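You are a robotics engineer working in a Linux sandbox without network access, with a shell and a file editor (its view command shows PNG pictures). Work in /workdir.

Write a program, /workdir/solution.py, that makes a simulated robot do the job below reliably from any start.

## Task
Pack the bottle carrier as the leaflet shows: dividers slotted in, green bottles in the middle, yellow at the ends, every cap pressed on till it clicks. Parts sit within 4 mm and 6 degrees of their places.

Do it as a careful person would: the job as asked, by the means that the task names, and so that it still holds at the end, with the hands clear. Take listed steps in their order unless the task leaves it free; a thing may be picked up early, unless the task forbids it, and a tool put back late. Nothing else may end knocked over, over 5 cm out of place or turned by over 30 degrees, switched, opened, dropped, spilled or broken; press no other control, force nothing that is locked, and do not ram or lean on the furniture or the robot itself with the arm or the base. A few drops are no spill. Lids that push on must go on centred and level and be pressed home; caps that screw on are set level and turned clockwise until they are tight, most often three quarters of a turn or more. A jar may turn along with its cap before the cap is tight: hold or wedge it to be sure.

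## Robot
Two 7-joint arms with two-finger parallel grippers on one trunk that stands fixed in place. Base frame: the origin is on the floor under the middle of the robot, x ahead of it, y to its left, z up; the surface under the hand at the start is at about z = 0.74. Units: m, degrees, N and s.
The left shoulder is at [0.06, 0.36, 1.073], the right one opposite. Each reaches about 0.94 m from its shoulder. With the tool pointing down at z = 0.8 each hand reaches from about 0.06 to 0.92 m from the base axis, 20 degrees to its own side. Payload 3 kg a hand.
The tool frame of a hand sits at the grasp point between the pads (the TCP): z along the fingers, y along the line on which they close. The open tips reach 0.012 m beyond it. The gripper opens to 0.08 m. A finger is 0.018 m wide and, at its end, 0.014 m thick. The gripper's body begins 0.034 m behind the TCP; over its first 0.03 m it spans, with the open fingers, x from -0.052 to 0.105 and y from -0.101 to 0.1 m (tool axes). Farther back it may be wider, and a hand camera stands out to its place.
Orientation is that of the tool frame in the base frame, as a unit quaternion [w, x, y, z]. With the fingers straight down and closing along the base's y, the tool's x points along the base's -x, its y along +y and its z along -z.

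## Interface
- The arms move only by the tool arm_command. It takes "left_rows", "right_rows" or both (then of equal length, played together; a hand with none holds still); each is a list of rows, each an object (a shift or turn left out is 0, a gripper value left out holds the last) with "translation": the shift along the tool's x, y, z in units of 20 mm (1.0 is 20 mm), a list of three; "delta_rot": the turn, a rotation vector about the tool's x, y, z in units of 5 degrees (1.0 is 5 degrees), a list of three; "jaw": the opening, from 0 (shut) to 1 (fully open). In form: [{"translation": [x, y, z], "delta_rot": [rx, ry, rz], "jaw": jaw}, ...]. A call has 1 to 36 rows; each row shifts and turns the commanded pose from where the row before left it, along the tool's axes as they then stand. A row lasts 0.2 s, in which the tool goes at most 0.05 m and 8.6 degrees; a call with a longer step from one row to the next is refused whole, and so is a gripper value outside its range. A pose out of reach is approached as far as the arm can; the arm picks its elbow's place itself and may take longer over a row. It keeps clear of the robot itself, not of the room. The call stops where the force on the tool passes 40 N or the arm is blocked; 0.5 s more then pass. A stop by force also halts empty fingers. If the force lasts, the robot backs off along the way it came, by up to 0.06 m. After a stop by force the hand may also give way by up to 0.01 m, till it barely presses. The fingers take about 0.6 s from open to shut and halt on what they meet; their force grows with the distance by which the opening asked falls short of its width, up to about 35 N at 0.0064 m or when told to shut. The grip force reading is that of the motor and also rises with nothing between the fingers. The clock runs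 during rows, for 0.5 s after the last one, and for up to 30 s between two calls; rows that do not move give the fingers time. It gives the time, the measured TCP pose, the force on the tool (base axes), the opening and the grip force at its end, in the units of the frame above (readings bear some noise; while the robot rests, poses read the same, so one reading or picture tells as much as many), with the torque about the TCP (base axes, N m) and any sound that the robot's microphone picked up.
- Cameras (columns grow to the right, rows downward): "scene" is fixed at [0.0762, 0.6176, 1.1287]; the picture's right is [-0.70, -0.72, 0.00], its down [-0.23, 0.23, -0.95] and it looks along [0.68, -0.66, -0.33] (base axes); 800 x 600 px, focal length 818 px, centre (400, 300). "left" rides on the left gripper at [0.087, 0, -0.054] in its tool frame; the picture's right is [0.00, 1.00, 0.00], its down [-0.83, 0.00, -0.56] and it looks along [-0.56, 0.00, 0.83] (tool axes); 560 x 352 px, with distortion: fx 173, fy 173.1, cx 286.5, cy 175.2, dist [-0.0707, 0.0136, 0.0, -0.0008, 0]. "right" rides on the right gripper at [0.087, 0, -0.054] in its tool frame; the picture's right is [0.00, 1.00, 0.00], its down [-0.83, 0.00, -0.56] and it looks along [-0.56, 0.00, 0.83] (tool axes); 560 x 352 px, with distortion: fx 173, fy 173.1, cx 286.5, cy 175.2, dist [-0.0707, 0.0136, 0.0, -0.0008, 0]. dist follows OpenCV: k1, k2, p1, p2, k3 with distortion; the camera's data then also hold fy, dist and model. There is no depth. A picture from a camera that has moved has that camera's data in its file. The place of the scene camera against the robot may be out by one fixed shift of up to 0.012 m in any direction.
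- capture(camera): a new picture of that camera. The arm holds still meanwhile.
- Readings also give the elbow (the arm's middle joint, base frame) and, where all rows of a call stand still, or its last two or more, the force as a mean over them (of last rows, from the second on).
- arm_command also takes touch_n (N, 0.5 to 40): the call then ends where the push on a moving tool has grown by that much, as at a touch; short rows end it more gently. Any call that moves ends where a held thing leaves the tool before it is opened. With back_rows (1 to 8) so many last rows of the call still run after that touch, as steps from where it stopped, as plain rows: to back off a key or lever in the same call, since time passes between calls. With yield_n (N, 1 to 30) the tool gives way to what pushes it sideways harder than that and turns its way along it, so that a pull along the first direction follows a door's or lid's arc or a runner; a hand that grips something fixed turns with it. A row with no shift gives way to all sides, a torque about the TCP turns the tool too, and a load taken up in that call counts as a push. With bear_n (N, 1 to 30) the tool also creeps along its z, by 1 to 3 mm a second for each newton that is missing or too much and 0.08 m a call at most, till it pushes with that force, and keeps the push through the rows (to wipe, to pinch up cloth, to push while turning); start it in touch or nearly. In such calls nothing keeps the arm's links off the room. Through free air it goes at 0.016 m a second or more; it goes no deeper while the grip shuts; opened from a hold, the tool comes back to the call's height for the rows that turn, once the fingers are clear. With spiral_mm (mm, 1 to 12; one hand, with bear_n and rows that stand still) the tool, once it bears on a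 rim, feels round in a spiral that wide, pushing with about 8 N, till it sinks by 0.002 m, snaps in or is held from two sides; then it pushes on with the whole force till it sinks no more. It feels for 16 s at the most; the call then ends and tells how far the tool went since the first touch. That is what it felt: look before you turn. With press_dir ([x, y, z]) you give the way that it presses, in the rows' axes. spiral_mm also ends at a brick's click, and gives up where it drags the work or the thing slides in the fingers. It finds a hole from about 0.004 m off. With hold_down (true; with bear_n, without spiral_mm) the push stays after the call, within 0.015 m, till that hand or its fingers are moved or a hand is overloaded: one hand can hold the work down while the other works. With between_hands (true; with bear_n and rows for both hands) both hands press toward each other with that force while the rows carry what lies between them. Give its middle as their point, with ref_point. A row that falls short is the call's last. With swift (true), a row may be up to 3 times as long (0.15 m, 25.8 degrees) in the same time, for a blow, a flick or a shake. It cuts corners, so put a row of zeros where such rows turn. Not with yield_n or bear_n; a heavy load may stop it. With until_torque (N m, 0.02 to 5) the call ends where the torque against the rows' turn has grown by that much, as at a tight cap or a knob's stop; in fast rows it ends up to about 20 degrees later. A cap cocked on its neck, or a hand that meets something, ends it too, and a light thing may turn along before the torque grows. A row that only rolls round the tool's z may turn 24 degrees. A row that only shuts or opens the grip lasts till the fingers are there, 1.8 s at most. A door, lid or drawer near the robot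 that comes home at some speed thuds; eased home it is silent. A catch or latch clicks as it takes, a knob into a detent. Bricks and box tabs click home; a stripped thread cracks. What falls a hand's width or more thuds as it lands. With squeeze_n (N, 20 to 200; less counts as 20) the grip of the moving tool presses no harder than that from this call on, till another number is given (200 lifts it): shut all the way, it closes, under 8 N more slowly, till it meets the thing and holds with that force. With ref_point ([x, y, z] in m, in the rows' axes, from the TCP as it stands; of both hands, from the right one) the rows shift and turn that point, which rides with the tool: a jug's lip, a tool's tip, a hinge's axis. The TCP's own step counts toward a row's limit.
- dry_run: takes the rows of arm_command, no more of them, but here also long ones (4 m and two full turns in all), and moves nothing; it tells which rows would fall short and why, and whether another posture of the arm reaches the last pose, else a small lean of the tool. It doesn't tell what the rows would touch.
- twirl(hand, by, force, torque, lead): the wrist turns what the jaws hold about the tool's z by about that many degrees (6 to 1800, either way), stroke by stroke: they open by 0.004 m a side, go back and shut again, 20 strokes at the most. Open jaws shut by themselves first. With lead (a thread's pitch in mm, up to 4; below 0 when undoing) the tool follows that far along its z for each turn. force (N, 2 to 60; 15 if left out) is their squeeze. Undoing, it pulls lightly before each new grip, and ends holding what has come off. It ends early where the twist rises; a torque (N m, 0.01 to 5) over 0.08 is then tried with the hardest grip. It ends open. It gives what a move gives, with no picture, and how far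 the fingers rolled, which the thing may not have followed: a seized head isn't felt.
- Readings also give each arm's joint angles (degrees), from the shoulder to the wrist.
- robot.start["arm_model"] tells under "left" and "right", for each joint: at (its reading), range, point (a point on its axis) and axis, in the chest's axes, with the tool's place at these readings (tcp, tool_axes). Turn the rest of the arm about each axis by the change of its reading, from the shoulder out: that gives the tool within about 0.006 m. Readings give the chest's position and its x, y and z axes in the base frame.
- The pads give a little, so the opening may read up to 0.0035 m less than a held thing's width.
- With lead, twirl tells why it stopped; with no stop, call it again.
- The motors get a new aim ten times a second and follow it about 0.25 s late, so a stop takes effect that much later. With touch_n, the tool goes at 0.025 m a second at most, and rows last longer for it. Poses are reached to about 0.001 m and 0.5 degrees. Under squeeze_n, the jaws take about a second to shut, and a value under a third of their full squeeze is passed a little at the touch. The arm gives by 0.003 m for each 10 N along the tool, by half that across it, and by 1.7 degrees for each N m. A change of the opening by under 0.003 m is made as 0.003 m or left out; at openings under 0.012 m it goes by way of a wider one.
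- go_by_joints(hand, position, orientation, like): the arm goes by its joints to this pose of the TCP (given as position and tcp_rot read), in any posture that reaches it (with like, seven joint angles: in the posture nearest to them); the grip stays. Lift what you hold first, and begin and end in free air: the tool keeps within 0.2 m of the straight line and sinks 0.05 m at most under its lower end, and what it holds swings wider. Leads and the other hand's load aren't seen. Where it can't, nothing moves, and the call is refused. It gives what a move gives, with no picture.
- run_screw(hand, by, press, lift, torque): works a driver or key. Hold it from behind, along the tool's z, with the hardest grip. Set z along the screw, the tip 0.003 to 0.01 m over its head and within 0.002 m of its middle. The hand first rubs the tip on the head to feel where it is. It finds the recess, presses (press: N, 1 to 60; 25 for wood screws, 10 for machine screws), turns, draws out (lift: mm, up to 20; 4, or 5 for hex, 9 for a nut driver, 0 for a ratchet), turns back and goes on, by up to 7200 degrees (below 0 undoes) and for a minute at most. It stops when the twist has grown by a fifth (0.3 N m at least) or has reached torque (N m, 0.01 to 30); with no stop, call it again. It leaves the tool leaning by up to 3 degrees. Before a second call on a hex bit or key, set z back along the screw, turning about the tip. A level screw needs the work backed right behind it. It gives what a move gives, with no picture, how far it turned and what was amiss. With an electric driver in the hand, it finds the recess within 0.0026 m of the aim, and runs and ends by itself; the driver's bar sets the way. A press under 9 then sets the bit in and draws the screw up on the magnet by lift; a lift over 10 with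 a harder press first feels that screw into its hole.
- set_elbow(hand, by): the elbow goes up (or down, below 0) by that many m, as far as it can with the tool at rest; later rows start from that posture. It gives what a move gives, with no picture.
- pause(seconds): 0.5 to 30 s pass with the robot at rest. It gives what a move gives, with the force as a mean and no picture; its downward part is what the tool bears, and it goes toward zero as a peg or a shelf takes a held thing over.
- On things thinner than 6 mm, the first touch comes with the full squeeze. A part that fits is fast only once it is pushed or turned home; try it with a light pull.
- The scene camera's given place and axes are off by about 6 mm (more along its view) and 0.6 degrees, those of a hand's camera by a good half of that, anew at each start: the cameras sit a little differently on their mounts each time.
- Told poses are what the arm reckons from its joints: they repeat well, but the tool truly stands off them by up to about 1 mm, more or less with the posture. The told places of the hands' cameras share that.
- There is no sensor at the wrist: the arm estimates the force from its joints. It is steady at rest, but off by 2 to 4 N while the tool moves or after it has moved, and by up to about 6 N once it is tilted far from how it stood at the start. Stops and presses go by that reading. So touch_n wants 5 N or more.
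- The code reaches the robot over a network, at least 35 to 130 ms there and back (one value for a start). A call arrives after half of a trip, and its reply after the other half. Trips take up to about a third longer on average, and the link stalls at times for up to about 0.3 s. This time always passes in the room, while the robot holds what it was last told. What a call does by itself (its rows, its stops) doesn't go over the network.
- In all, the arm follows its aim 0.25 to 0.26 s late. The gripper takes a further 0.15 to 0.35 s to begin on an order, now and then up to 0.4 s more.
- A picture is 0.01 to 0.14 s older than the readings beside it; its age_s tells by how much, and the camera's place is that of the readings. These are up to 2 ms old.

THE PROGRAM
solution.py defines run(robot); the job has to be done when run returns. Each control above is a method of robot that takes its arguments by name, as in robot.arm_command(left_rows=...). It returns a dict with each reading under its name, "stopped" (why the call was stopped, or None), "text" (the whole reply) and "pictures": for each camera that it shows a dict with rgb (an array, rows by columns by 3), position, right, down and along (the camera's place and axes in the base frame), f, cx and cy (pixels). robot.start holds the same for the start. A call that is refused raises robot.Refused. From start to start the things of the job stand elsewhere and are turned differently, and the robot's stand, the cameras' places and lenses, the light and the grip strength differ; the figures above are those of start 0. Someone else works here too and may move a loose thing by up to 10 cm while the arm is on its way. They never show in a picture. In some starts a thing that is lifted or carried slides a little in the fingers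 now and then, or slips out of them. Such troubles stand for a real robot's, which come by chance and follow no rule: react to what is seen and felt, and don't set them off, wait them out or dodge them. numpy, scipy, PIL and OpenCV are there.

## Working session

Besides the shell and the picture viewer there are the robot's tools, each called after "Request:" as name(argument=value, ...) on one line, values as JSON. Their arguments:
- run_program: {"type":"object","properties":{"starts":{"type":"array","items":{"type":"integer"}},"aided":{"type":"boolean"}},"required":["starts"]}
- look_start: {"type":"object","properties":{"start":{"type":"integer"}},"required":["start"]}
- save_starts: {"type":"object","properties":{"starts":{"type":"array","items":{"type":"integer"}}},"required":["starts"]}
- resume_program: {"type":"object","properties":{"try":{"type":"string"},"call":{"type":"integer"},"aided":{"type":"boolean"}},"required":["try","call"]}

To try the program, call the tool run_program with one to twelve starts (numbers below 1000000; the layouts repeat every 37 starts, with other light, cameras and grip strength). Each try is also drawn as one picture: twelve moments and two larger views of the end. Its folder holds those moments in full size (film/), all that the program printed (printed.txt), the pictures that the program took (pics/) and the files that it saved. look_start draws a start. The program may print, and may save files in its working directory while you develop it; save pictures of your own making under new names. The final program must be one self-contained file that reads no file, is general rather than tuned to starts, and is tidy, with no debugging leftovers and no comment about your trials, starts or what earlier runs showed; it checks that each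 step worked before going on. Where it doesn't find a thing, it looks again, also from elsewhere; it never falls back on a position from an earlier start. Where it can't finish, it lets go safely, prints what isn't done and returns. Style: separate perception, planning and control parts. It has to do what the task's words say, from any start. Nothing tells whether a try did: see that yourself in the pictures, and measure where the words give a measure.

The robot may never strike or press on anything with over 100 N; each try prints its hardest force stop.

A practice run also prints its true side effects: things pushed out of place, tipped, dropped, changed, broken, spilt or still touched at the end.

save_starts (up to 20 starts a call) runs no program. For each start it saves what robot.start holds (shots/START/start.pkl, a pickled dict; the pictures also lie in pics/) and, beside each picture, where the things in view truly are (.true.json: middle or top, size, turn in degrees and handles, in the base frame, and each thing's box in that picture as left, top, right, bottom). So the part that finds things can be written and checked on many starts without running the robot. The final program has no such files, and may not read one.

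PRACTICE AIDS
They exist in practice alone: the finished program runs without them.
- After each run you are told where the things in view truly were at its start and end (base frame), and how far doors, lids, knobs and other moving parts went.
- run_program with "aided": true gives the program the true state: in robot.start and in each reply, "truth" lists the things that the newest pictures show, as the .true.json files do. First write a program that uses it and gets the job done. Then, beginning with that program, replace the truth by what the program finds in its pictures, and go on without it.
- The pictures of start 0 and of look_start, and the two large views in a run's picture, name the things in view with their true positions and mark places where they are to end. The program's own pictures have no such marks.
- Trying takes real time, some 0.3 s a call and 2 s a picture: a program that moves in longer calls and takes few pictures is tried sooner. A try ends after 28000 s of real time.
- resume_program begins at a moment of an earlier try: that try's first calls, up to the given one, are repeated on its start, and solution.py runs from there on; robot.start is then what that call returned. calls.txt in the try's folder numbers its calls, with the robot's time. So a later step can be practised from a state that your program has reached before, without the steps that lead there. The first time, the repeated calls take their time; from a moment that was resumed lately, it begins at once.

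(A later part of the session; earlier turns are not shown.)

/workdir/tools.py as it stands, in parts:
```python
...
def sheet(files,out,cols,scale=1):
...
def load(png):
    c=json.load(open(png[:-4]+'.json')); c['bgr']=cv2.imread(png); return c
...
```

```bash
cd /workdir; cat > base1.py <<'E'
import numpy as np, time, pickle
from scipy.spatial.transform import Rotation as Rot
def quatR(q): return Rot.from_quat([q[1],q[2],q[3],q[0]]).as_matrix()
def Rz(d): return Rot.from_euler('z',d,degrees=True).as_matrix()
def Ry(d): return Rot.from_euler('y',d,degrees=True).as_matrix()
def Rx(d): return Rot.from_euler('x',d,degrees=True).as_matrix()
DOWN=np.diag([-1.,1,-1])
class Bot:
    def __init__(s,robot):
        s.r=robot; s.last=robot.start; s.log=[]; s.cmd={h:s.pose(h) for h in ('left','right')}; s.quiet=False
    def pose(s,h): return np.array(s.last[h+'_position']),quatR(s.last[h+'_tcp_rot'])
    def rows(s,h,p,R,step=0.04,ang=8,jaw=None):
        p0,R0=s.cmd[h]; p=np.array(p,float); R=R0 if R is None else R
        rv=Rot.from_matrix(R0.T@R).as_rotvec()
        n=max(1,int(np.ceil(max(np.linalg.norm(p-p0)/step,np.degrees(np.linalg.norm(rv))/ang)-1e-6)))
        rows=[]
        for i in range(n):
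            Ri=R0@Rot.from_rotvec(rv*i/n).as_matrix()
            r={'translation':(Ri.T@(p-p0)/n/0.02).tolist(),'delta_rot':(np.degrees(rv)/n/5).tolist()}
            if jaw is not None: r['jaw']=jaw
            rows.append(r)
        s.cmd[h]=(p,R)
        return rows
    def send(s,h,rows,**k):
        for i in range(0,len(rows),36):
            s.last=s.r.arm_command(**{h+'_rows':rows[i:i+36]},**k)
            if s.last['stopped']:
                s.cmd[h]=s.pose(h); break
        return s.last
    def move(s,h,p,R=None,step=0.04,ang=8,jaw=None,**k):
        s.send(h,s.rows(h,p,R,step,ang,jaw),**k); s.say(h,'move',np.round(p,4)); return s.last
    def err(s,h):
        p,R=s.cmd[h]; p0,R0=s.pose(h); return np.round((p0-p)*1000,1), np.round(np.degrees(Rot.from_matrix(R0@R.T).as_rotvec()),2)
    def jaw(s,h,w,**k):
        s.last=s.r.arm_command(**{h+'_rows':[{'jaw':w/0.08}]},**k); s.say(h,'jaw',w)
    def say(s,h,*a):
        l=s.last
        if not s.quiet: print(h,*a,'t',l['t'],l[h+'_position'],'e',*s.err(h),'F',l[h+'_ft_force'],'w',l[h+'_gripper_width'],l[h+'_gripper_force'],l['stopped'] or '',[(k,l[k]) for k in l if 'sound' in k or 'hear' in k] or '')
    def shot(s,c):
        g=s.r.capture(camera=c); s.log.append((g,s.last)); return g
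    def save(s): pickle.dump(s.log,open('log.pkl','wb'))
    def truth(s,c='right',sel=range(4)):
        g=s.shot(c); T=g.get('truth',[])
        for i in sel:
            if i<len(T): x=T[i]; print('   T',i,x['name'],x['centre'],x['yaw'],x['tilt'],x['foot_top_z'])
        return T
E
cat base1.py > solution.py; cat >> solution.py <<'E'
def run(robot):
    b=Bot(robot); b.quiet=True
    rng=np.random.default_rng(0)
    T=robot.start['truth']; c=np.array([T[1]['centre'][0]-0.09,T[1]['centre'][1],0])
    b.move('left',[0.45,0.40,1.1])
    h='right'
    R=Rz(90)@DOWN
    if abs(T[0]['centre'][0]-0.889)<0.001:
      for last in (0.04,0.01,0.005,0.003):
        for k in range(5):
            p=np.array([0.66,0,0.93])+rng.uniform(-1,1,3)*[0.05,0.07,0.02]
            b.send(h,b.rows(h,p+[0,0,2*last],R)+b.rows(h,p,R,step=last)); e=b.err(h)
            b.send(h,[{}]); e2=b.err(h)
            b.send(h,b.rows(h,p-[0,0,2*min(last,.01)],R,step=last)); print(last,*e,'|',*e2,'|',*b.err(h))
    for h,sg in (('right',1),('left',-1)):
        for (dx,dy,z,yaw,tilt,w) in [(0.06,0,0.97,0,0,0.08),(0.06,0.05,0.92,0,0,0.05),(0.04,-0.04,0.90,0,0,0.02),(-0.02,0,1.02,0,20,0.02),(0.05,0.02,0.93,45,0,0.0),(0,0.04,0.93,90,0,0.03),(0.03,0.0,0.90,90,0,0.06),(-0.03,0.05,0.98,90,0,0.08),(-0.04,0.03,0.95,135,0,0.04),(-0.06,0.0,0.95,180,0,0.01),(0,0,1.0,90,0,0.08),(0,0,1.0,0,0,0.08),(0.02,-0.05,0.95,-60,0,0.02),(0.05,0,0.98,0,0,0.08)]:
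            p=c+[dx,sg*dy,z]; R=Rz(sg*yaw)@Ry(tilt)@DOWN
            b.send(h,b.rows(h,p+[0,0,0.01],R,jaw=w/0.08)+b.rows(h,p,R,step=0.005)+[{},{}]); b.shot(h)
            print(h,*b.err(h),b.last['stopped'])
        b.move(h,[0.45,-sg*0.40,1.1],DOWN)
    b.save()
E
```

```text
(no output)
```

Request:
run_program(starts=[0], aided=true)

```text
start 0: the program ran to its end; ended at 153 s after 119 calls; force stops 0; side effects: none; picture: runs/007_start0/film.png
truly, at the start (base frame, m): long divider middle [0.889, -0.022, 0.773], turned -88.0 degrees; short divider middle [0.787, -0.025, 0.773], turned -88.0 degrees; short divider middle [0.821, -0.024, 0.773], turned -88.0 degrees; short divider middle [0.855, -0.023, 0.773], turned -88.0 degrees; refill bottle middle [0.718, 0.194, 0.809], turned -72.0 degrees; refill bottle middle [0.832, 0.122, 0.809], turned -29.0 degrees; refill bottle middle [0.685, 0.331, 0.809], turned -15.0 degrees; refill bottle middle [0.792, 0.323, 0.809], turned 78.0 degrees; refill bottle middle [0.74, -0.179, 0.809], turned 96.0 degrees; refill bottle middle [0.847, -0.21, 0.809], turned 169.0 degrees; refill bottle middle [0.689, -0.318, 0.809], turned -164.0 degrees; refill bottle middle [0.803, -0.325, 0.809], turned -103.0 degrees; bottle cap middle [0.588, 0.014, 0.751], turned 177.0 degrees; bottle cap middle [0.549, 0.225, 0.751], turned 131.0 degrees; bottle cap middle [0.572, 0.167, 0.751], turned -39.0 degrees; bottle cap middle [0.584, 0.365, 0.751], turned -23.0 degrees
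truly, at the end (base frame, m): long divider middle [0.889, -0.022, 0.773], turned -88.0 degrees; short divider middle [0.787, -0.025, 0.773], turned -88.0 degrees; short divider middle [0.821, -0.024, 0.773], turned -88.0 degrees; short divider middle [0.855, -0.023, 0.773], turned -88.0 degrees; refill bottle middle [0.718, 0.194, 0.809], turned -72.0 degrees; refill bottle middle [0.832, 0.122, 0.809], turned -29.0 degrees; refill bottle middle [0.685, 0.331, 0.809], turned -15.0 degrees; refill bottle middle [0.792, 0.323, 0.809], turned 78.0 degrees; refill bottle middle [0.74, -0.179, 0.809], turned 96.0 degrees; refill bottle middle [0.847, -0.21, 0.809], turned 169.0 degrees; refill bottle middle [0.689, -0.318, 0.809], turned -164.0 degrees; refill bottle middle [0.803, -0.325, 0.809], turned -103.0 degrees; bottle cap middle [0.588, 0.014, 0.751], turned 177.0 degrees; bottle cap middle [0.549, 0.225, 0.751], turned 131.0 degrees; bottle cap middle [0.572, 0.167, 0.751], turned -39.0 degrees; bottle cap middle [0.584, 0.365, 0.751], turned -23.0 degrees
 [ 0.16 -0.    0.  ] | [-0.6  0.1  0.3] [ 0.16 -0.    0.  ] | [-0.9 -0.1  0.5] [ 0.16 -0.    0.  ]
0.005 [-0.  -0.1  1. ] [ 0.16 -0.    0.  ] | [-0.1 -0.1  0.5] [ 0.16 -0.    0.  ] | [-0.4 -0.   0.8] [ 0.16 -0.    0.  ]
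0.005 [-0.7  0.4  0.4] [ 0.16 -0.    0.  ] | [-0.6  0.3  0.5] [ 0.16 -0.    0.  ] | [-0.3  0.1  0.4] [ 0.16 -0.    0.  ]
0.005 [-0.5 -0.4  0.7] [ 0.16 -0.    0.  ] | [-0.4 -0.3  0.7] [ 0.16 -0.    0.  ] | [ 0.  -0.4  0.6] [ 0.16 -0.    0.  ]
0.005 [-0.2 -0.5  1. ] [ 0.16 -0.    0.  ] | [-0.  -0.7  1.1] [ 0.16 -0.    0.  ] | [-0.2 -0.7  0.7] [ 0.16 -0.    0.  ]
0.003 [-0.4 -0.7  1. ] [ 0.16 -0.    0.  ] | [-0.4 -0.7  0.9] [ 0.16 -0.    0.  ] | [-0.5 -0.7  0.5] [ 0.16 -0.    0.  ]
0.003 [-1.3  0.1  1. ] [ 0.16 -0.    0.  ] | [-1.1 -0.1  0.9] [ 0.16 -0.    0.  ] | [-0.9 -0.3  0.7] [ 0.16 -0.    0.  ]
0.003 [-0.7  0.1  1. ] [ 0.16 -0.    0.  ] | [-0.7 -0.1  0.9] [ 0.16 -0.    0.  ] | [-0.6 -0.1  0.7] [ 0.16 -0.    0.  ]
0.003 [-0.6 -0.4  0.5] [ 0.16 -0.    0.  ] | [-0.6 -0.2  0.5] [ 0.16 -0.    0.  ] | [-0.6 -0.   0.3] [ 0.16 -0.    0.  ]
0.003 [ 0.1 -0.3  0.3] [ 0.16 -0.    0.  ] | [-0.  -0.3  0.4] [ 0.16 -0.    0.  ] | [-0.1 -0.3  0.2] [ 0.16 -0.    0.  ]
right [-0.6 -0.5  0.9] [0.34 0.   0.11] None
right [-1.1  0.1  1.1] [0.11 0.   0.11] None
right [-0.5 -0.2  0.9] [0.11 0.   0.11] None
right [-1.   0.1  1.3] [ 0.   -0.08  0.  ] None
right [-0.4 -0.4  1.3] [0.06 0.15 0.03] None
right [-0.6 -0.9  1.3] [-0.24 -0.08  0.  ] None
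right [-0.7 -0.9  1.5] [-0.24 -0.08  0.  ] None
right [-0.6 -0.3  1.4] [0.08 0.08 0.  ] None
right [-1.4  0.1  1.8] [-0.04 -0.11 -0.18] None
right [-1.1 -0.1  2. ] [ 0.23 -0.11  0.11] None
right [-1.3 -0.3  1.5] [ 0.24  0.08 -0.16] None
right [-1.3 -0.1  1.4] [ 0.23 -0.11  0.23] None
right [-1.1 -0.1  1.5] [ 0.06  0.1  -0.  ] None
right [-0.8 -0.4  1.3] [ 0.11 -0.11 -0.11] None
left [0.7 0.6 0.6] [-0.11  0.   -0.11] None
left [-1.1 35.7 36.5] [-0.11 -0.11  0.  ] None
left [-1.6 35.3 36.3] [-0.11 -0.11  0.  ] None
left [-1.5 35.2 36.3] [ 0.04 -0.3   0.23] None
left [-1.  34.8 37.1] [-0.21  0.09 -0.03] None
left [-1.4 35.1 36.7] [-0.41 -0.24  0.32] None
left [-1.6 35.4 36.8] [-0.41 -0.24  0.32] None
left [-1.5 35.1 36.5] [-0.41 -0.24  0.32] None
left [-1.2 35.  36.9] [-0.32 -0.13  0.18] None
left [-1.8 35.2 36.9] [-0.23 -0.34  0.23] None
left [-2.  34.9 36.8] [-0.24  0.08 -0.16] None
left [-1.8 35.7 36.7] [-0.46 -0.23  0.11] None
left [-1.8 35.6 36.7] [-0.18 -0.37  0.16] None
left [-2.1 35.8 37.1] [-0.23 -0.11  0.23] None
```

```bash
cd /workdir; head -12 runs/007_start0/printed.txt; python3 -c "
import pickle
L=pickle.load(open('runs/007_start0/log.pkl','rb'))
for i in (14,15,16): print(L[i][1]['text'][:700]); print()
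"; sed -n '78,100p' runs/007_start0/calls.txt | tr '\n' ';'
```

```text
0.04 [-0.7  0.8  1.1] [ 0.08 -0.08  0.16] | [-0.8  0.   1. ] [ 0.16 -0.    0.  ] | [-0.7  0.1  0.9] [ 0.16 -0.    0.  ]
0.04 [0.2 0.3 1.2] [ 0.16 -0.    0.  ] | [-0.1  0.   0.8] [ 0.16 -0.    0.  ] | [-0.6  0.2  1.7] [ 0.08 -0.08  0.  ]
0.04 [-0.1 -0.   1.9] [ 0.16 -0.    0.  ] | [ 0.  -0.1  1.2] [ 0.16 -0.    0.  ] | [0.3 0.5 1.1] [ 0.08 -0.08  0.  ]
0.04 [-0.2  0.4  1.2] [ 0.16 -0.    0.  ] | [-0.2  0.2  0.9] [ 0.16 -0.    0.  ] | [-0.6 -0.1 -0.1] [ 0.16 -0.    0.  ]
0.04 [-1.1  0.1  1.7] [ 0.08 -0.08  0.  ] | [-0.3 -0.2  0.5] [ 0.16 -0.    0.  ] | [-0.2  0.1  1.5] [ 0.08 -0.08  0.  ]
0.01 [-0.4  0.3  0.6] [ 0.16 -0.    0.  ] | [-0.5  0.3  0.2] [ 0.16 -0.    0.  ] | [-0.3 -0.1  0.3] [ 0.16 -0.    0.  ]
0.01 [-0.8 -0.4  0.7] [ 0.16 -0.    0.  ] | [-0.8 -0.3  0.5] [ 0.16 -0.    0.  ] | [-1.1 -0.4  0.4] [ 0.16 -0.    0.  ]
0.01 [-0.8  0.3  0.6] [ 0.16 -0.    0.  ] | [-0.6  0.1  0.6] [ 0.16 -0.    0.  ] | [-0.3  0.5 -0.2] [ 0.16 -0.    0.  ]
0.01 [-0.4  0.2  0.9] [ 0.16 -0.    0.  ] | [-0.2 -0.1  0.5] [ 0.16 -0.    0.  ] | [-0.4 -0.   0.2] [ 0.16 -0.    0.  ]
0.01 [ 0.  -0.2  0.1] [ 0.16 -0.    0.  ] | [ 0.  -0.2  0.4] [ 0.16 -0.    0.  ] | [-0.1  0.1  0.5] [ 0.16 -0.    0.  ]
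0.005 [-0.7  0.1  0.3] [ 0.16 -0.    0.  ] | [-0.6  0.1  0.3] [ 0.16 -0.    0.  ] | [-0.9 -0.1  0.5] [ 0.16 -0.    0.  ]
0.005 [-0.  -0.1  1. ] [ 0.16 -0.    0.  ] | [-0.1 -0.1  0.5] [ 0.16 -0.    0.  ] | [-0.4 -0.   0.8] [ 0.16 -0.    0.  ]
t: 114.8
left_position: [0.7577, -0.0244, 0.9706]
left_tcp_rot: [0.0, 0.001, 1.0, -0.001]
left_ft_force: [-0.5, -0.6, -1.6]
left_mean force: [-0.44, -0.68, -1.76]
left_torque: [0.14, -0.05, 0.05]
left_gripper_width: 0.08
left_gripper_force: 0.0
left_joint angles: [26.2, 61.0, 6.9, 38.0, -6.0, 81.2, 30.4]
left_elbow: [0.3392, 0.212, 1.1551]
right_position: [0.4505, -0.3991, 1.1007]
right_tcp_rot: [0.002, 0.001, 1.0, 0.001]
right_ft_force: [-2.4, 0.3, -0.7]
right_mean force: [-2.37, 0.42, -0.86]
right_torque: [0.06, -0.13, -0.12]
right_gripper_width: 0.08
right_gripper_force: 0.1
right_joint angles: [8.0, -29.6, -12.3, 143.0, -6.5, 66.0, 0.0]
right_elbow: [-0.0229, -0.3891, 1.3881]
left joints

t: 116.2
left_position: [0.7559, -0.0393, 0.9565]
left_tcp_rot: [0.001, 0.0, 1.0, -0.001]
left_ft_force: [-0.1, -0.6, -2.1]
left_torque: [0.03, -0.07, 0.08]
left_gripper_width: 0.0499
left_gripper_force: 0.1
left_joint angles: [28.1, 67.6, 5.9, 27.9, -5.4, 84.5, 30.9]
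left_elbow: [0.341, 0.2, 1.117]
left hand out of reach, approached as far as the arm can: row 1 (row 1: the arm is stretched; short by 0.012 m and 0.0 degrees)
right_position: [0.4506, -0.3988, 1.1007]
right_tcp_rot: [0.002, 0.0, 1.0, 0.001]
right_ft_force: [0.1, 0.0, -0.5]
right_torque: [0.19, 0.18, 0.09]
right_gripper_width: 0.08
right_gripper_force: 0.0
right_joint angles: [8.0, -29.5, -12.3, 143.0, -6.5, 66.0, 0.0]
right_el

t: 118.5
left_position: [0.7354, 0.0503, 0.9363]
left_tcp_rot: [0.001, 0.0, 1.0, -0.001]
left_ft_force: [-1.0, 0.7, -0.8]
left_mean force: [-0.98, 0.58, -0.86]
left_torque: [-0.09, -0.05, 0.28]
left_gripper_width: 0.02
left_gripper_force: 0.1
left_joint angles: [22.7, 43.1, 2.6, 74.5, -2.0, 62.3, 25.6]
left_elbow: [0.313, 0.2501, 1.2471]
right_position: [0.4504, -0.3993, 1.1007]
right_tcp_rot: [0.002, 0.001, 1.0, 0.001]
right_ft_force: [0.4, 0.3, -0.2]
right_mean force: [0.23, 0.32, -0.4]
right_torque: [-0.05, 0.04, -0.13]
right_gripper_width: 0.08
right_gripper_force: 0.1
right_joint angles: [8.0, -29.6, -12.3, 143.0, -6.5, 66.0, 0.0]
right_elbow: [-0.023, -0.3892, 1.388]
left joints allow 

78 89.8 s arm_command;79 89.9 s capture;80 92.5 s arm_command;81 92.5 s capture;82 96.3 s arm_command;83 96.4 s capture;84 100.2 s arm_command;85 100.2 s capture;86 103.2 s arm_command;87 103.3 s capture;88 106.2 s arm_command;89 106.3 s capture;90 110.4 s arm_command;91 114.8 s arm_command;92 114.9 s capture;93 116.2 s arm_command;94 116.3 s capture;95 118.5 s arm_command;96 118.6 s capture;97 120.8 s arm_command;98 120.9 s capture;99 123.7 s arm_command;100 123.7 s capture;
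```

```bash
cd /workdir; cat > calib_dev.py <<'E'
import numpy as np, cv2, pickle, sys
from scipy.spatial.transform import Rotation as Rot
from scipy.optimize import least_squares
from base1 import quatR,Rz,Ry,DOWN
np.set_printoptions(precision=3,suppress=True,linewidth=200)
A=np.radians(34.19)
MR=np.array([[0,1,0],[-np.cos(A),0,-np.sin(A)],[-np.sin(A),0,np.cos(A)]]).T
MP=np.array([0.08665,0,-0.0533])
class View:
    def __init__(s,g,d,h,mode='cam'):
        c=g['pictures'][h]; s.c=c; s.h=h; s.w=d[h+'_gripper_width']
        im=c['rgb'].astype(np.float32); s.raw=c['rgb']
        t=np.median(im[:200].reshape(-1,3),0); s.img=im/t
        Rc=np.array([c['right'],c['down'],c['along']]).T; u,_,vt=np.linalg.svd(Rc); Rc=u@vt
        s.R=Rc@MR.T; s.p=c['position']-s.R@MP
        if mode=='tcp': s.p=np.array(d[h+'_position'])
        s.red=s.img[...,0]-s.img[...,1]; s.lum=s.img.mean(2)
    def pose(s,m):
        return s.p+s.R@(MP+m[:3]*1e-3), s.R@Rot.from_rotvec(np.radians(m[3:6])).as_matrix()@MR
    def proj(s,P,m):
        o,R=s.pose(m); q=(P-o)@R; x=q[:,0]/q[:,2]; y=q[:,1]/q[:,2]; c=s.c
        k1,k2,p1,p2,k3=c['dist']; r2=x*x+y*y; k=1+r2*(k1+r2*(k2+r2*k3))
        return np.stack([c['f']*(x*k+2*p1*x*y+p2*(r2+2*x*x))+c['cx']+OFF[0],c['fy']*(y*k+p1*(r2+2*y*y)+2*p2*x*y)+c['cy']+OFF[1]],-1)
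OFF=[0,0]
def samp(ch,uv): 
    uv=uv.astype(np.float32); return cv2.remap(ch,uv[...,0],uv[...,1],cv2.INTER_LINEAR,borderMode=cv2.BORDER_REPLICATE)
def edges(ch,uv,n,reach,minstep):
    s=np.arange(-reach-3,reach+3.01,0.5); t=np.stack([-n[:,1],n[:,0]],1)
    pr=sum(samp(ch,(uv+k*t)[:,None]+s[None,:,None]*n[:,None]) for k in (-1,0,1))/3
    g=pr[:,:-4]-pr[:,4:]; sg=s[2:-2]
    gi=g[:,4:-4]; k=gi.argmax(1)+4; r=np.arange(len(uv))
    a,b,c=g[r,k-1],g[r,k],g[r,k+1]
    off=sg[k]+0.5*np.clip(0.5*(a-c)/np.minimum(a-2*b+c,-1e-6),-1,1)
    ok=(b>minstep)&(b>=a)&(b>=c)&(uv[:,0]>4)&(uv[:,0]<555)&(uv[:,1]>4)&(uv[:,1]<305)
    return uv+off[:,None]*n,ok
def carrier(v,m,c,shape):
    L,W,H,B=shape[:4]*1e-3; o,_=v.pose(m); R=Rz(c[2]); ctr=np.array([c[0]*1e-3,c[1]*1e-3,0.74+c[3]*1e-3]); ol=R.T@(o-ctr)
    P=[];T=[];N=[];ok=[]
    for ax,half,oth,nn in ((0,W/2,L/2,24),(1,L/2,W/2,12)):
        for sg in (-1,1):
            s=np.linspace(-1,1,nn)*(oth-0.009); p=np.zeros((nn,3)); p[:,ax]=sg*half; p[:,1-ax]=s
            top=sg*ol[ax]<half
            d=np.array([sg*half-ol[ax],(H if top else B)-ol[2]]); d/=np.linalg.norm(d)
            r=shape[4]*1e-3
            p[:,2]=(H-r) if top else B
            if top:
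                p[:,ax]+=-sg*r+sg*r*abs(d[1]); p[:,2]+=r*abs(d[0])
            n=np.zeros((nn,3)); n[:,ax]=sg; t=np.zeros((nn,3)); t[:,1-ax]=1
            P.append(p);T.append(t);N.append(n); ok+= [top or USEB]*nn
    return np.vstack(P)@R.T+ctr,np.vstack(T)@R.T,np.vstack(N)@R.T,np.array(ok)
USEB=False
def pads(v,ps):
    hx,z1,z0,t1,t2=ps*1e-3; P=[];T=[];N=[]
    for sg in (-1,1):
        y=lambda t:sg*(v.w/2+t)
        for a,b,n in (((hx,y(.002),z1),(hx,y(.0065),z1),(0,0,1)),((-hx,y(.0025),z0),(-hx,y(.007),z0),(-1,0,0)),((hx,y(t1),z1-.002),(hx,y(t1),z0+.002),(0,sg,0)),((hx-.003,y(t2),z0),(-hx+.002,y(t2),z0),(0,sg,0))):
            p=np.linspace(a,b,6); P.append(p); T.append(np.tile((p[1]-p[0])/np.linalg.norm(p[1]-p[0]),(6,1))); N.append(np.tile(n,(6,1)))
    return np.vstack(P)@v.R.T+v.p,np.vstack(T)@v.R.T,np.vstack(N)@v.R.T,np.ones(48,bool)
def measure(v,m,mod,ch,reach,minstep):
    P,T,N,ok=mod; uv=v.proj(P,m); t=v.proj(P+1e-3*T,m)-uv; n=np.stack([t[:,1],-t[:,0]],1); n/=np.linalg.norm(n,axis=1)[:,None]
    n*=np.sign(((v.proj(P+1e-3*N,m)-uv)*n).sum(1))[:,None]
    e,ok2=edges(ch,uv,n,reach,minstep); return e,n,ok&ok2
def draw(v,items,s=3):
    im=cv2.resize(v.raw[...,::-1],None,fx=s,fy=s,interpolation=cv2.INTER_CUBIC)
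    for uv,col in items:
        for u in uv: cv2.circle(im,tuple(np.round(((u+.5)*s-.5)*8).astype(int)),8,col,-1,cv2.LINE_AA,3)
    return im
def joint(groups,c0,free,shape0,pad0,verbose=True):
    ng=len(groups)
    x0=np.r_[shape0,pad0,0,0,np.concatenate([np.r_[np.zeros(6),c] for c in c0])]
    sig=np.r_[free,np.tile([3,3,3,.4,.4,.4,1e3,1e3,1e3,.7],ng)]
    x=x0.copy()
    def un(x,i): o=12+10*i; return x[o:o+6],x[o+6:o+10]
    for reach in (10,6,3,2,2):
        OFF[:]=x[10:12]; obs=[]
        for i,V in enumerate(groups):
            m,c=un(x,i)
            for v in V: obs.append((i,v,measure(v,m,carrier(v,m,c,x[:5]),v.red,reach,0.12),measure(v,m,pads(v,x[5:10]),-v.lum,min(reach,6),0.12)))
        def res(x,split=False):
            OFF[:]=x[10:12]; out=[]
            for i,v,(e,n,ok),(e2,n2,ok2) in obs:
                m,c=un(x,i)
                out.append(((v.proj(carrier(v,m,c,x[:5])[0],m)-e)*n).sum(1)[ok]); out.append(PW*((v.proj(pads(v,x[5:10])[0],m)-e2)*n2).sum(1)[ok2])
            if split: return out
            return np.concatenate(out)
        for it in range(3):
            r=res(x); J=np.zeros((len(r),len(x)))
            for k in range(12): d=np.zeros(len(x)); d[k]=.01; J[:,k]=(res(x+d)-r)/.01
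            gi=np.concatenate([np.full(len(q),obs[j//2][0]) for j,q in enumerate(res(x,True))])
            for k in range(10):
                d=np.zeros(len(x)); d[12+k::10]=.01; J[np.arange(len(r)),12+10*gi+k]=(res(x+d)-r)/.01
            w=1/(1+(r/(0.15*reach+.1))**2)/0.7**2
            x=x-np.linalg.solve(J.T@(J*w[:,None])+np.diag(sig**-2.),J.T@(w*r)+(x-x0)/sig**2)
    o=res(x,True)
    print('shape',x[:5],'pad',x[5:10],'off',x[10:12],'carrier mad',np.median(np.abs(np.concatenate(o[::2]))),'pad mad',np.median(np.abs(np.concatenate(o[1::2])))/PW)
    for i in range(ng): print(*un(x,i))
    return x,obs,un
PW=0.5
if __name__=='__main__':
    L=pickle.load(open('runs/007_start0/log.pkl','rb'))
    for mode in ('tcp','cam'):
        G=[[View(g,d,h,mode) for g,d in L if h in g['pictures']] for h in ('right','left')]
        x,obs,un=joint(G,[[692,0,0,0]]*2,np.r_[5,5,5,.01,.01,.5,3,3,3,3,.5,.5],np.array([211,107,60,0,1.]),np.array([8.8,9,-9,8,8.]))
    ims=[]
    for i,v,a,b in [obs[k] for k in (1,4,6,17)]:
        m,c=un(x,i); ims.append(draw(v,[(v.proj(carrier(v,m,c,x[:5])[0],m),(255,255,0)),(a[0][a[2]],(0,255,0)),(v.proj(pads(v,x[5:10])[0],m),(255,0,255)),(b[0][b[2]],(0,255,255))],3)[:900,400:1300])
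    from tools import sheet; sheet(ims,'tmp/a.png',2)
E
time python3 calib_dev.py
```

```text
shape [213.758 109.519  60.727   0.      1.   ] pad [ 9.867  9.473 -7.189  9.118  6.824] off [-0.411 -0.432] carrier mad 0.11442700807029192 pad mad 0.24164556870290793
[ 3.203 -1.339 -1.642 -0.001 -0.167 -0.193] [691.394   0.176   0.138  -0.13 ]
[ 2.337  1.692 -3.444 -0.473 -0.166 -0.118] [691.759  -0.925   0.133   0.144]
shape [213.427 109.309  60.798   0.      1.   ] pad [ 9.87   9.768 -6.823  9.124  6.869] off [-0.441 -0.392] carrier mad 0.09827618395827345 pad mad 0.250074339883016
[ 3.169 -1.31  -1.291  0.01  -0.191 -0.158] [691.282  -1.028   0.101  -0.292]
[ 2.448  1.715 -3.124 -0.484 -0.225 -0.089] [691.51   -0.086   0.111   0.308]
real	0m8.679s
user	0m11.593s
sys	0m0.288s
```

View /workdir/tmp/a.png

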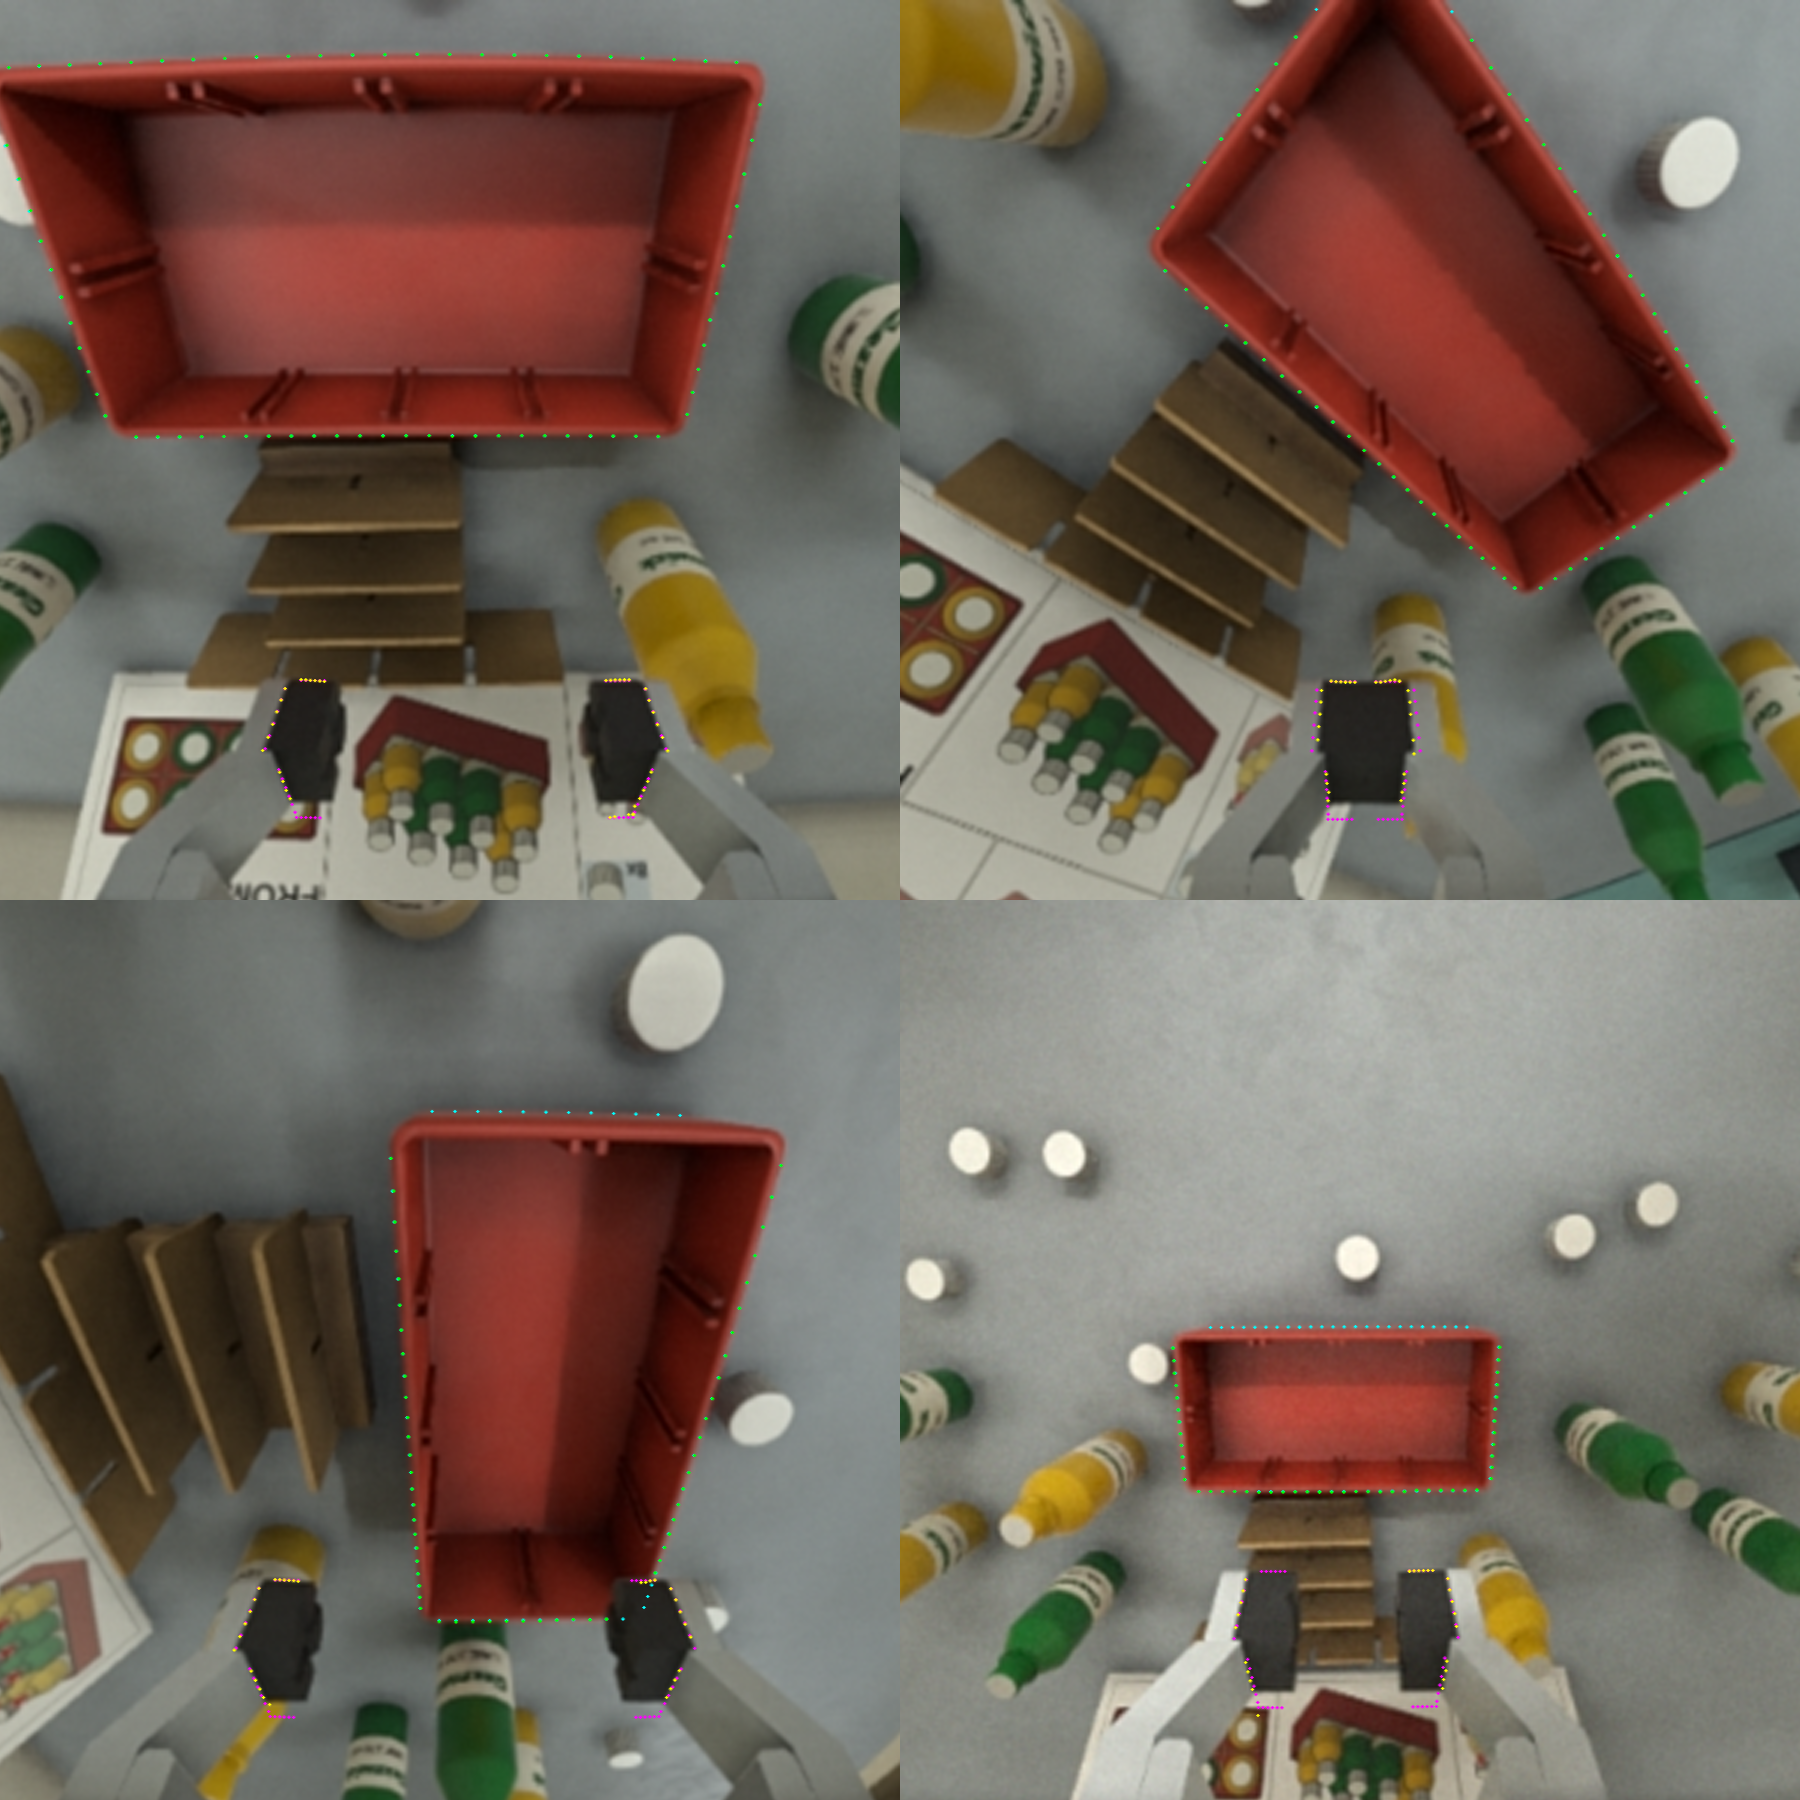

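```bash
cd /workdir; cat base1.py > solution.py; cat >> solution.py <<'E'
def run(robot):
    b=Bot(robot); b.quiet=True
    T=robot.start['truth']; c=np.array([T[1]['centre'][0]-0.09,T[1]['centre'][1],0])
    b.move('left',[0.45,0.40,1.1])
    for h,sg in (('right',1),('left',-1)):
        for (dx,dy,z,yaw,tilt,roll,w) in [(0.06,0,0.97,0,0,0,0.08),(0.06,0.0,0.92,0,0,0,0.05),(0.04,-0.02,0.92,0,0,0,0.02),(-0.02,0,1.0,0,25,0,0.02),(0.05,0,0.96,0,0,30,0.08),(0.05,0,0.96,0,0,-20,0.08),(0.05,0.02,0.93,45,0,0,0.01),(0,0.02,0.93,90,0,0,0.03),(0,0.0,0.96,90,0,25,0.03),(0,0.0,0.96,90,-25,0,0.03),(-0.03,0.03,0.98,90,0,0,0.08),(-0.04,0.03,0.95,135,0,0,0.04),(-0.06,0.0,0.95,180,0,0,0.01),(0,0,1.0,90,0,0,0.08),(0.02,0,1.05,0,0,0,0.08)]:
            p=c+[dx,sg*dy,z]; R=Rx(sg*roll)@Ry(tilt)@Rz(sg*yaw)@DOWN
            b.send(h,b.rows(h,p+[0,0,0.01],R,jaw=w/0.08)+b.rows(h,p,R,step=0.005)+[{},{},{},{}])
            if np.abs(b.err(h)[0]).max()>4: print(h,dx,dy,z,yaw,*b.err(h)); b.cmd[h]=b.pose(h); b.send(h,[{}]*4)
            b.shot(h)
        b.move(h,[0.45,-sg*0.40,1.1],DOWN)
    b.save()
E
```

```text
(no output)
```

Request:
run_program(starts=[1,2,5,6], aided=true)

```text
start 1: the program ran to its end; ended at 98 s after 63 calls; force stops 0; side effects: none; picture: runs/008_start1/film.png
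truly, at the start (base frame, m): long divider middle [0.846, -0.032, 0.773], turned -91.0 degrees; short divider middle [0.744, -0.029, 0.773], turned -91.0 degrees; short divider middle [0.778, -0.03, 0.773], turned -91.0 degrees; short divider middle [0.812, -0.031, 0.773], turned -91.0 degrees; refill bottle middle [0.68, 0.212, 0.809], turned 120.0 degrees; refill bottle middle [0.753, 0.11, 0.809], turned -54.0 degrees; refill bottle middle [0.679, 0.328, 0.809], turned 11.0 degrees; refill bottle middle [0.781, 0.319, 0.809], turned 74.0 degrees; refill bottle middle [0.651, -0.185, 0.809], turned 105.0 degrees; refill bottle middle [0.731, -0.179, 0.809], turned 149.0 degrees; refill bottle middle [0.67, -0.324, 0.809], turned -171.0 degrees; refill bottle middle [0.837, -0.188, 0.809], turned -104.0 degrees; bottle cap middle [0.418, 0.046, 0.751], turned -67.0 degrees; bottle cap middle [0.527, 0.166, 0.751], turned -153.0 degrees; bottle cap middle [0.541, 0.26, 0.751], turned 128.0 degrees; bottle cap middle [0.416, 0.316, 0.751], turned 46.0 degrees
truly, at the end (base frame, m): long divider middle [0.846, -0.032, 0.773], turned -91.0 degrees; short divider middle [0.744, -0.029, 0.773], turned -91.0 degrees; short divider middle [0.778, -0.03, 0.773], turned -91.0 degrees; short divider middle [0.812, -0.031, 0.773], turned -91.0 degrees; refill bottle middle [0.68, 0.212, 0.809], turned 120.0 degrees; refill bottle middle [0.753, 0.11, 0.809], turned -54.0 degrees; refill bottle middle [0.679, 0.328, 0.809], turned 11.0 degrees; refill bottle middle [0.781, 0.319, 0.809], turned 74.0 degrees; refill bottle middle [0.651, -0.185, 0.809], turned 105.0 degrees; refill bottle middle [0.731, -0.179, 0.809], turned 149.0 degrees; refill bottle middle [0.67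, -0.324, 0.809], turned -171.0 degrees; refill bottle middle [0.837, -0.188, 0.809], turned -104.0 degrees; bottle cap middle [0.418, 0.046, 0.751], turned -67.0 degrees; bottle cap middle [0.527, 0.166, 0.751], turned -153.0 degrees; bottle cap middle [0.541, 0.26, 0.751], turned 128.0 degrees; bottle cap middle [0.416, 0.316, 0.751], turned 46.0 degrees

start 2: the program ran to its end; ended at 104 s after 63 calls; force stops 0; side effects: none; picture: runs/008_start2/film.png
truly, at the start (base frame, m): long divider middle [0.833, -0.024, 0.773], turned -89.0 degrees; short divider middle [0.731, -0.025, 0.773], turned -89.0 degrees; short divider middle [0.765, -0.025, 0.773], turned -89.0 degrees; short divider middle [0.799, -0.024, 0.773], turned -89.0 degrees; refill bottle middle [0.706, 0.13, 0.809], turned -91.0 degrees; refill bottle middle [0.807, 0.139, 0.809], turned -151.0 degrees; refill bottle middle [0.669, 0.237, 0.809], turned 44.0 degrees; refill bottle middle [0.823, 0.228, 0.809], turned 47.0 degrees; refill bottle middle [0.615, -0.226, 0.809], turned 85.0 degrees; refill bottle middle [0.747, -0.244, 0.809], turned 147.0 degrees; refill bottle middle [0.606, -0.351, 0.809], turned -146.0 degrees; refill bottle middle [0.706, -0.401, 0.809], turned -142.0 degrees; bottle cap middle [0.492, -0.005, 0.751], turned -139.0 degrees; bottle cap middle [0.576, 0.122, 0.751], turned -55.0 degrees; bottle cap middle [0.64, 0.148, 0.751], turned 96.0 degrees; bottle cap middle [0.452, 0.148, 0.751], turned -167.0 degrees
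truly, at the end (base frame, m): long divider middle [0.833, -0.024, 0.773], turned -89.0 degrees; short divider middle [0.731, -0.025, 0.773], turned -89.0 degrees; short divider middle [0.765, -0.025, 0.773], turned -89.0 degrees; short divider middle [0.799, -0.024, 0.773], turned -89.0 degrees; refill bottle middle [0.706, 0.13, 0.809], turned -91.0 degrees; refill bottle middle [0.807, 0.139, 0.809], turned -151.0 degrees; refill bottle middle [0.669, 0.237, 0.809], turned 44.0 degrees; refill bottle middle [0.823, 0.228, 0.809], turned 47.0 degrees; refill bottle middle [0.615, -0.226, 0.809], turned 85.0 degrees; refill bottle middle [0.747, -0.244, 0.809], turned 147.0 degrees; refill bottle middle [0.606, -0.351, 0.809], turned -146.0 degrees; refill bottle middle [0.706, -0.401, 0.809], turned -142.0 degrees; bottle cap middle [0.492, -0.005, 0.751], turned -139.0 degrees; bottle cap middle [0.576, 0.122, 0.751], turned -55.0 degrees; bottle cap middle [0.64, 0.148, 0.751], turned 96.0 degrees; bottle cap middle [0.452, 0.148, 0.751], turned -167.0 degrees

start 5: the program ran to its end; ended at 99 s after 63 calls; force stops 0; side effects: none; picture: runs/008_start5/film.png
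truly, at the start (base frame, m): long divider middle [0.867, -0.001, 0.773], turned -90.0 degrees; short divider middle [0.765, -0.001, 0.773], turned -90.0 degrees; short divider middle [0.799, -0.001, 0.773], turned -90.0 degrees; short divider middle [0.833, -0.001, 0.773], turned -90.0 degrees; refill bottle middle [0.63, 0.163, 0.809], turned 129.0 degrees; refill bottle middle [0.797, 0.118, 0.809], turned -28.0 degrees; refill bottle middle [0.808, 0.204, 0.809], turned -27.0 degrees; refill bottle middle [0.752, 0.295, 0.809], turned 68.0 degrees; refill bottle middle [0.632, -0.157, 0.809], turned 99.0 degrees; refill bottle middle [0.781, -0.137, 0.809], turned 159.0 degrees; refill bottle middle [0.638, -0.328, 0.809], turned -163.0 degrees; refill bottle middle [0.682, -0.248, 0.809], turned -92.0 degrees; bottle cap middle [0.481, 0.03, 0.751], turned -25.0 degrees; bottle cap middle [0.529, 0.106, 0.751], turned -138.0 degrees; bottle cap middle [0.513, 0.182, 0.751], turned 127.0 degrees; bottle cap middle [0.562, 0.396, 0.751], turned 15.0 degrees
truly, at the end (base frame, m): long divider middle [0.867, -0.001, 0.773], turned -90.0 degrees; short divider middle [0.765, -0.001, 0.773], turned -90.0 degrees; short divider middle [0.799, -0.001, 0.773], turned -90.0 degrees; short divider middle [0.833, -0.001, 0.773], turned -90.0 degrees; refill bottle middle [0.63, 0.163, 0.809], turned 129.0 degrees; refill bottle middle [0.797, 0.118, 0.809], turned -28.0 degrees; refill bottle middle [0.808, 0.204, 0.809], turned -27.0 degrees; refill bottle middle [0.752, 0.295, 0.809], turned 68.0 degrees; refill bottle middle [0.632, -0.157, 0.809], turned 99.0 degrees; refill bottle middle [0.781, -0.137, 0.809], turned 159.0 degrees; refill bottle middle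 [0.638, -0.328, 0.809], turned -163.0 degrees; refill bottle middle [0.682, -0.248, 0.809], turned -92.0 degrees; bottle cap middle [0.481, 0.03, 0.751], turned -25.0 degrees; bottle cap middle [0.529, 0.106, 0.751], turned -138.0 degrees; bottle cap middle [0.513, 0.182, 0.751], turned 127.0 degrees; bottle cap middle [0.562, 0.396, 0.751], turned 15.0 degrees

start 6: the program ran to its end; ended at 100 s after 63 calls; force stops 0; side effects: none; picture: runs/008_start6/film.png
truly, at the start (base frame, m): long divider middle [0.835, 0.01, 0.773], turned -89.0 degrees; short divider middle [0.733, 0.008, 0.773], turned -89.0 degrees; short divider middle [0.767, 0.008, 0.773], turned -89.0 degrees; short divider middle [0.801, 0.009, 0.773], turned -89.0 degrees; refill bottle middle [0.753, 0.11, 0.809], turned -86.0 degrees; refill bottle middle [0.703, 0.185, 0.809], turned 125.0 degrees; refill bottle middle [0.692, 0.31, 0.809], turned 37.0 degrees; refill bottle middle [0.788, 0.314, 0.809], turned 4.0 degrees; refill bottle middle [0.659, -0.203, 0.809], turned 126.0 degrees; refill bottle middle [0.836, -0.18, 0.809], turned 111.0 degrees; refill bottle middle [0.758, -0.187, 0.809], turned 175.0 degrees; refill bottle middle [0.782, -0.318, 0.809], turned -114.0 degrees; bottle cap middle [0.492, 0.132, 0.751], turned -151.0 degrees; bottle cap middle [0.564, 0.243, 0.751], turned 39.0 degrees; bottle cap middle [0.565, 0.149, 0.751], turned -171.0 degrees; bottle cap middle [0.476, 0.28, 0.751], turned 123.0 degrees
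truly, at the end (base frame, m): long divider middle [0.835, 0.01, 0.773], turned -89.0 degrees; short divider middle [0.733, 0.008, 0.773], turned -89.0 degrees; short divider middle [0.767, 0.008, 0.773], turned -89.0 degrees; short divider middle [0.801, 0.009, 0.773], turned -89.0 degrees; refill bottle middle [0.753, 0.11, 0.809], turned -86.0 degrees; refill bottle middle [0.703, 0.185, 0.809], turned 125.0 degrees; refill bottle middle [0.692, 0.31, 0.809], turned 37.0 degrees; refill bottle middle [0.788, 0.314, 0.809], turned 4.0 degrees; refill bottle middle [0.659, -0.203, 0.809], turned 126.0 degrees; refill bottle middle [0.836, -0.18, 0.809], turned 111.0 degrees; refill bottle middle [0.758, -0.187, 0.809], turned 175.0 degrees; refill bottle middle [0.782, -0.318, 0.809], turned -114.0 degrees; bottle cap middle [0.492, 0.132, 0.751], turned -151.0 degrees; bottle cap middle [0.564, 0.243, 0.751], turned 39.0 degrees; bottle cap middle [0.565, 0.149, 0.751], turned -171.0 degrees; bottle cap middle [0.476, 0.28, 0.751], turned 123.0 degrees
```

```bash
cd /workdir; cat > c2.py <<'E'
from calib_dev import *
import calib_dev as cd
def coarse(v):
    X,Y=np.meshgrid(np.arange(.5,.86,.002),np.arange(-.3,.3,.002),indexing='ij')
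    P=np.stack([X,Y,X*0+.80],-1).reshape(-1,3); uv=v.proj(P,np.zeros(6)).reshape(*X.shape,2)
    m=(samp(v.red,uv)>0.25)&(samp(v.img[...,0]-2*v.img[...,1]+v.img[...,2],uv)>0.15)
    n,l,st,_=cv2.connectedComponentsWithStats(m.astype(np.uint8)); k=1+st[1:,4].argmax()
    i,j=np.nonzero(l==k); return [X[i,j].mean()*1e3,Y[i,j].mean()*1e3,0,0]
if __name__=='__main__':
  G=[];C=[]
  for r in ('008_start1','008_start2','008_start5','008_start6'):
    L=pickle.load(open(f'runs/{r}/log.pkl','rb'))
    for h in ('right','left'):
        G.append([View(g,d,h,sys.argv[1]) for g,d in L if h in g['pictures']]); C.append(coarse(G[-1][0]))
  x,obs,un=joint(G,C,np.r_[5,5,5,.01,.01,1,3,3,3,3,.5,.5],np.array([213,109,60,0,1.]),np.array([8.8,11,-5,8,7.]))
  print(np.mean([un(x,i)[0] for i in range(8)],0),np.std([un(x,i)[0] for i in range(8)],0))
  pickle.dump(x,open('tmp/x.pkl','wb'))
E
python3 c2.py tcp; python3 c2.py cam
```

```text
shape [213.193 109.308  61.541   0.      1.   ] pad [ 8.401  9.934 -5.374  9.411  8.077] off [-0.496 -0.803] carrier mad 0.12934725374643655 pad mad 0.10590389315569756
[-0.416 -6.312  0.579 -0.041  0.268 -0.292] [642.212  -0.265  -0.035  -0.109]
[ 3.732  2.834 -2.755  0.137  0.396 -0.357] [641.856  -0.136   0.015  -0.214]
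[-1.646 -2.972  3.262  0.082 -0.489 -0.024] [641.438 -48.454   0.352   0.056]
[-2.134 -0.181 -0.274 -0.042  0.305 -0.16 ] [642.815 -49.478   0.129   0.743]
[ 0.781  2.584 -2.404 -0.567  0.231  0.077] [613.317   0.256   0.142   0.156]
[-3.931 -1.565  6.768 -0.105 -0.11   0.118] [614.415  -0.961  -0.002   0.122]
[-4.195  2.062  3.376 -0.013  0.019 -0.126] [641.971   0.586  -0.098  -0.331]
[-2.294 -3.095  2.03   0.174  0.124  0.222] [642.127  -0.062  -0.098  -0.393]
[-1.263 -0.831  1.323 -0.047  0.093 -0.068] [2.437 3.045 2.995 0.216 0.267 0.19 ]
shape [213.175 109.283  61.333   0.      1.   ] pad [ 8.408 10.222 -5.091  9.424  8.092] off [-0.557 -0.742] carrier mad 0.11372686401159514 pad mad 0.11025301786473055
[-0.351 -6.296  0.818 -0.034  0.252 -0.265] [641.102  -0.582  -0.042  -0.208]
[ 3.775  2.961 -2.477  0.176  0.373 -0.283] [642.644   0.405  -0.054  -0.027]
[-1.63  -2.924  3.491  0.11  -0.49   0.012] [640.091 -47.483   0.33   -0.184]
[-2.086 -0.17   0.008 -0.03   0.274 -0.135] [644.291 -49.9     0.107   0.903]
[ 0.821  2.552 -2.162 -0.532  0.225  0.054] [613.58    1.324   0.139   0.018]
[-3.885 -1.415  7.056 -0.054 -0.14   0.204] [615.317  -1.79   -0.042   0.293]
[-4.263  2.002  3.623 -0.022  0.045 -0.141] [643.504   0.308  -0.084  -0.568]
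[-2.217 -3.134  2.33   0.148  0.08   0.227] [640.999  -0.594  -0.1    -0.2  ]
[-1.23  -0.803  1.586 -0.03   0.078 -0.041] [2.453 3.045 2.998 0.208 0.262 0.184]
```

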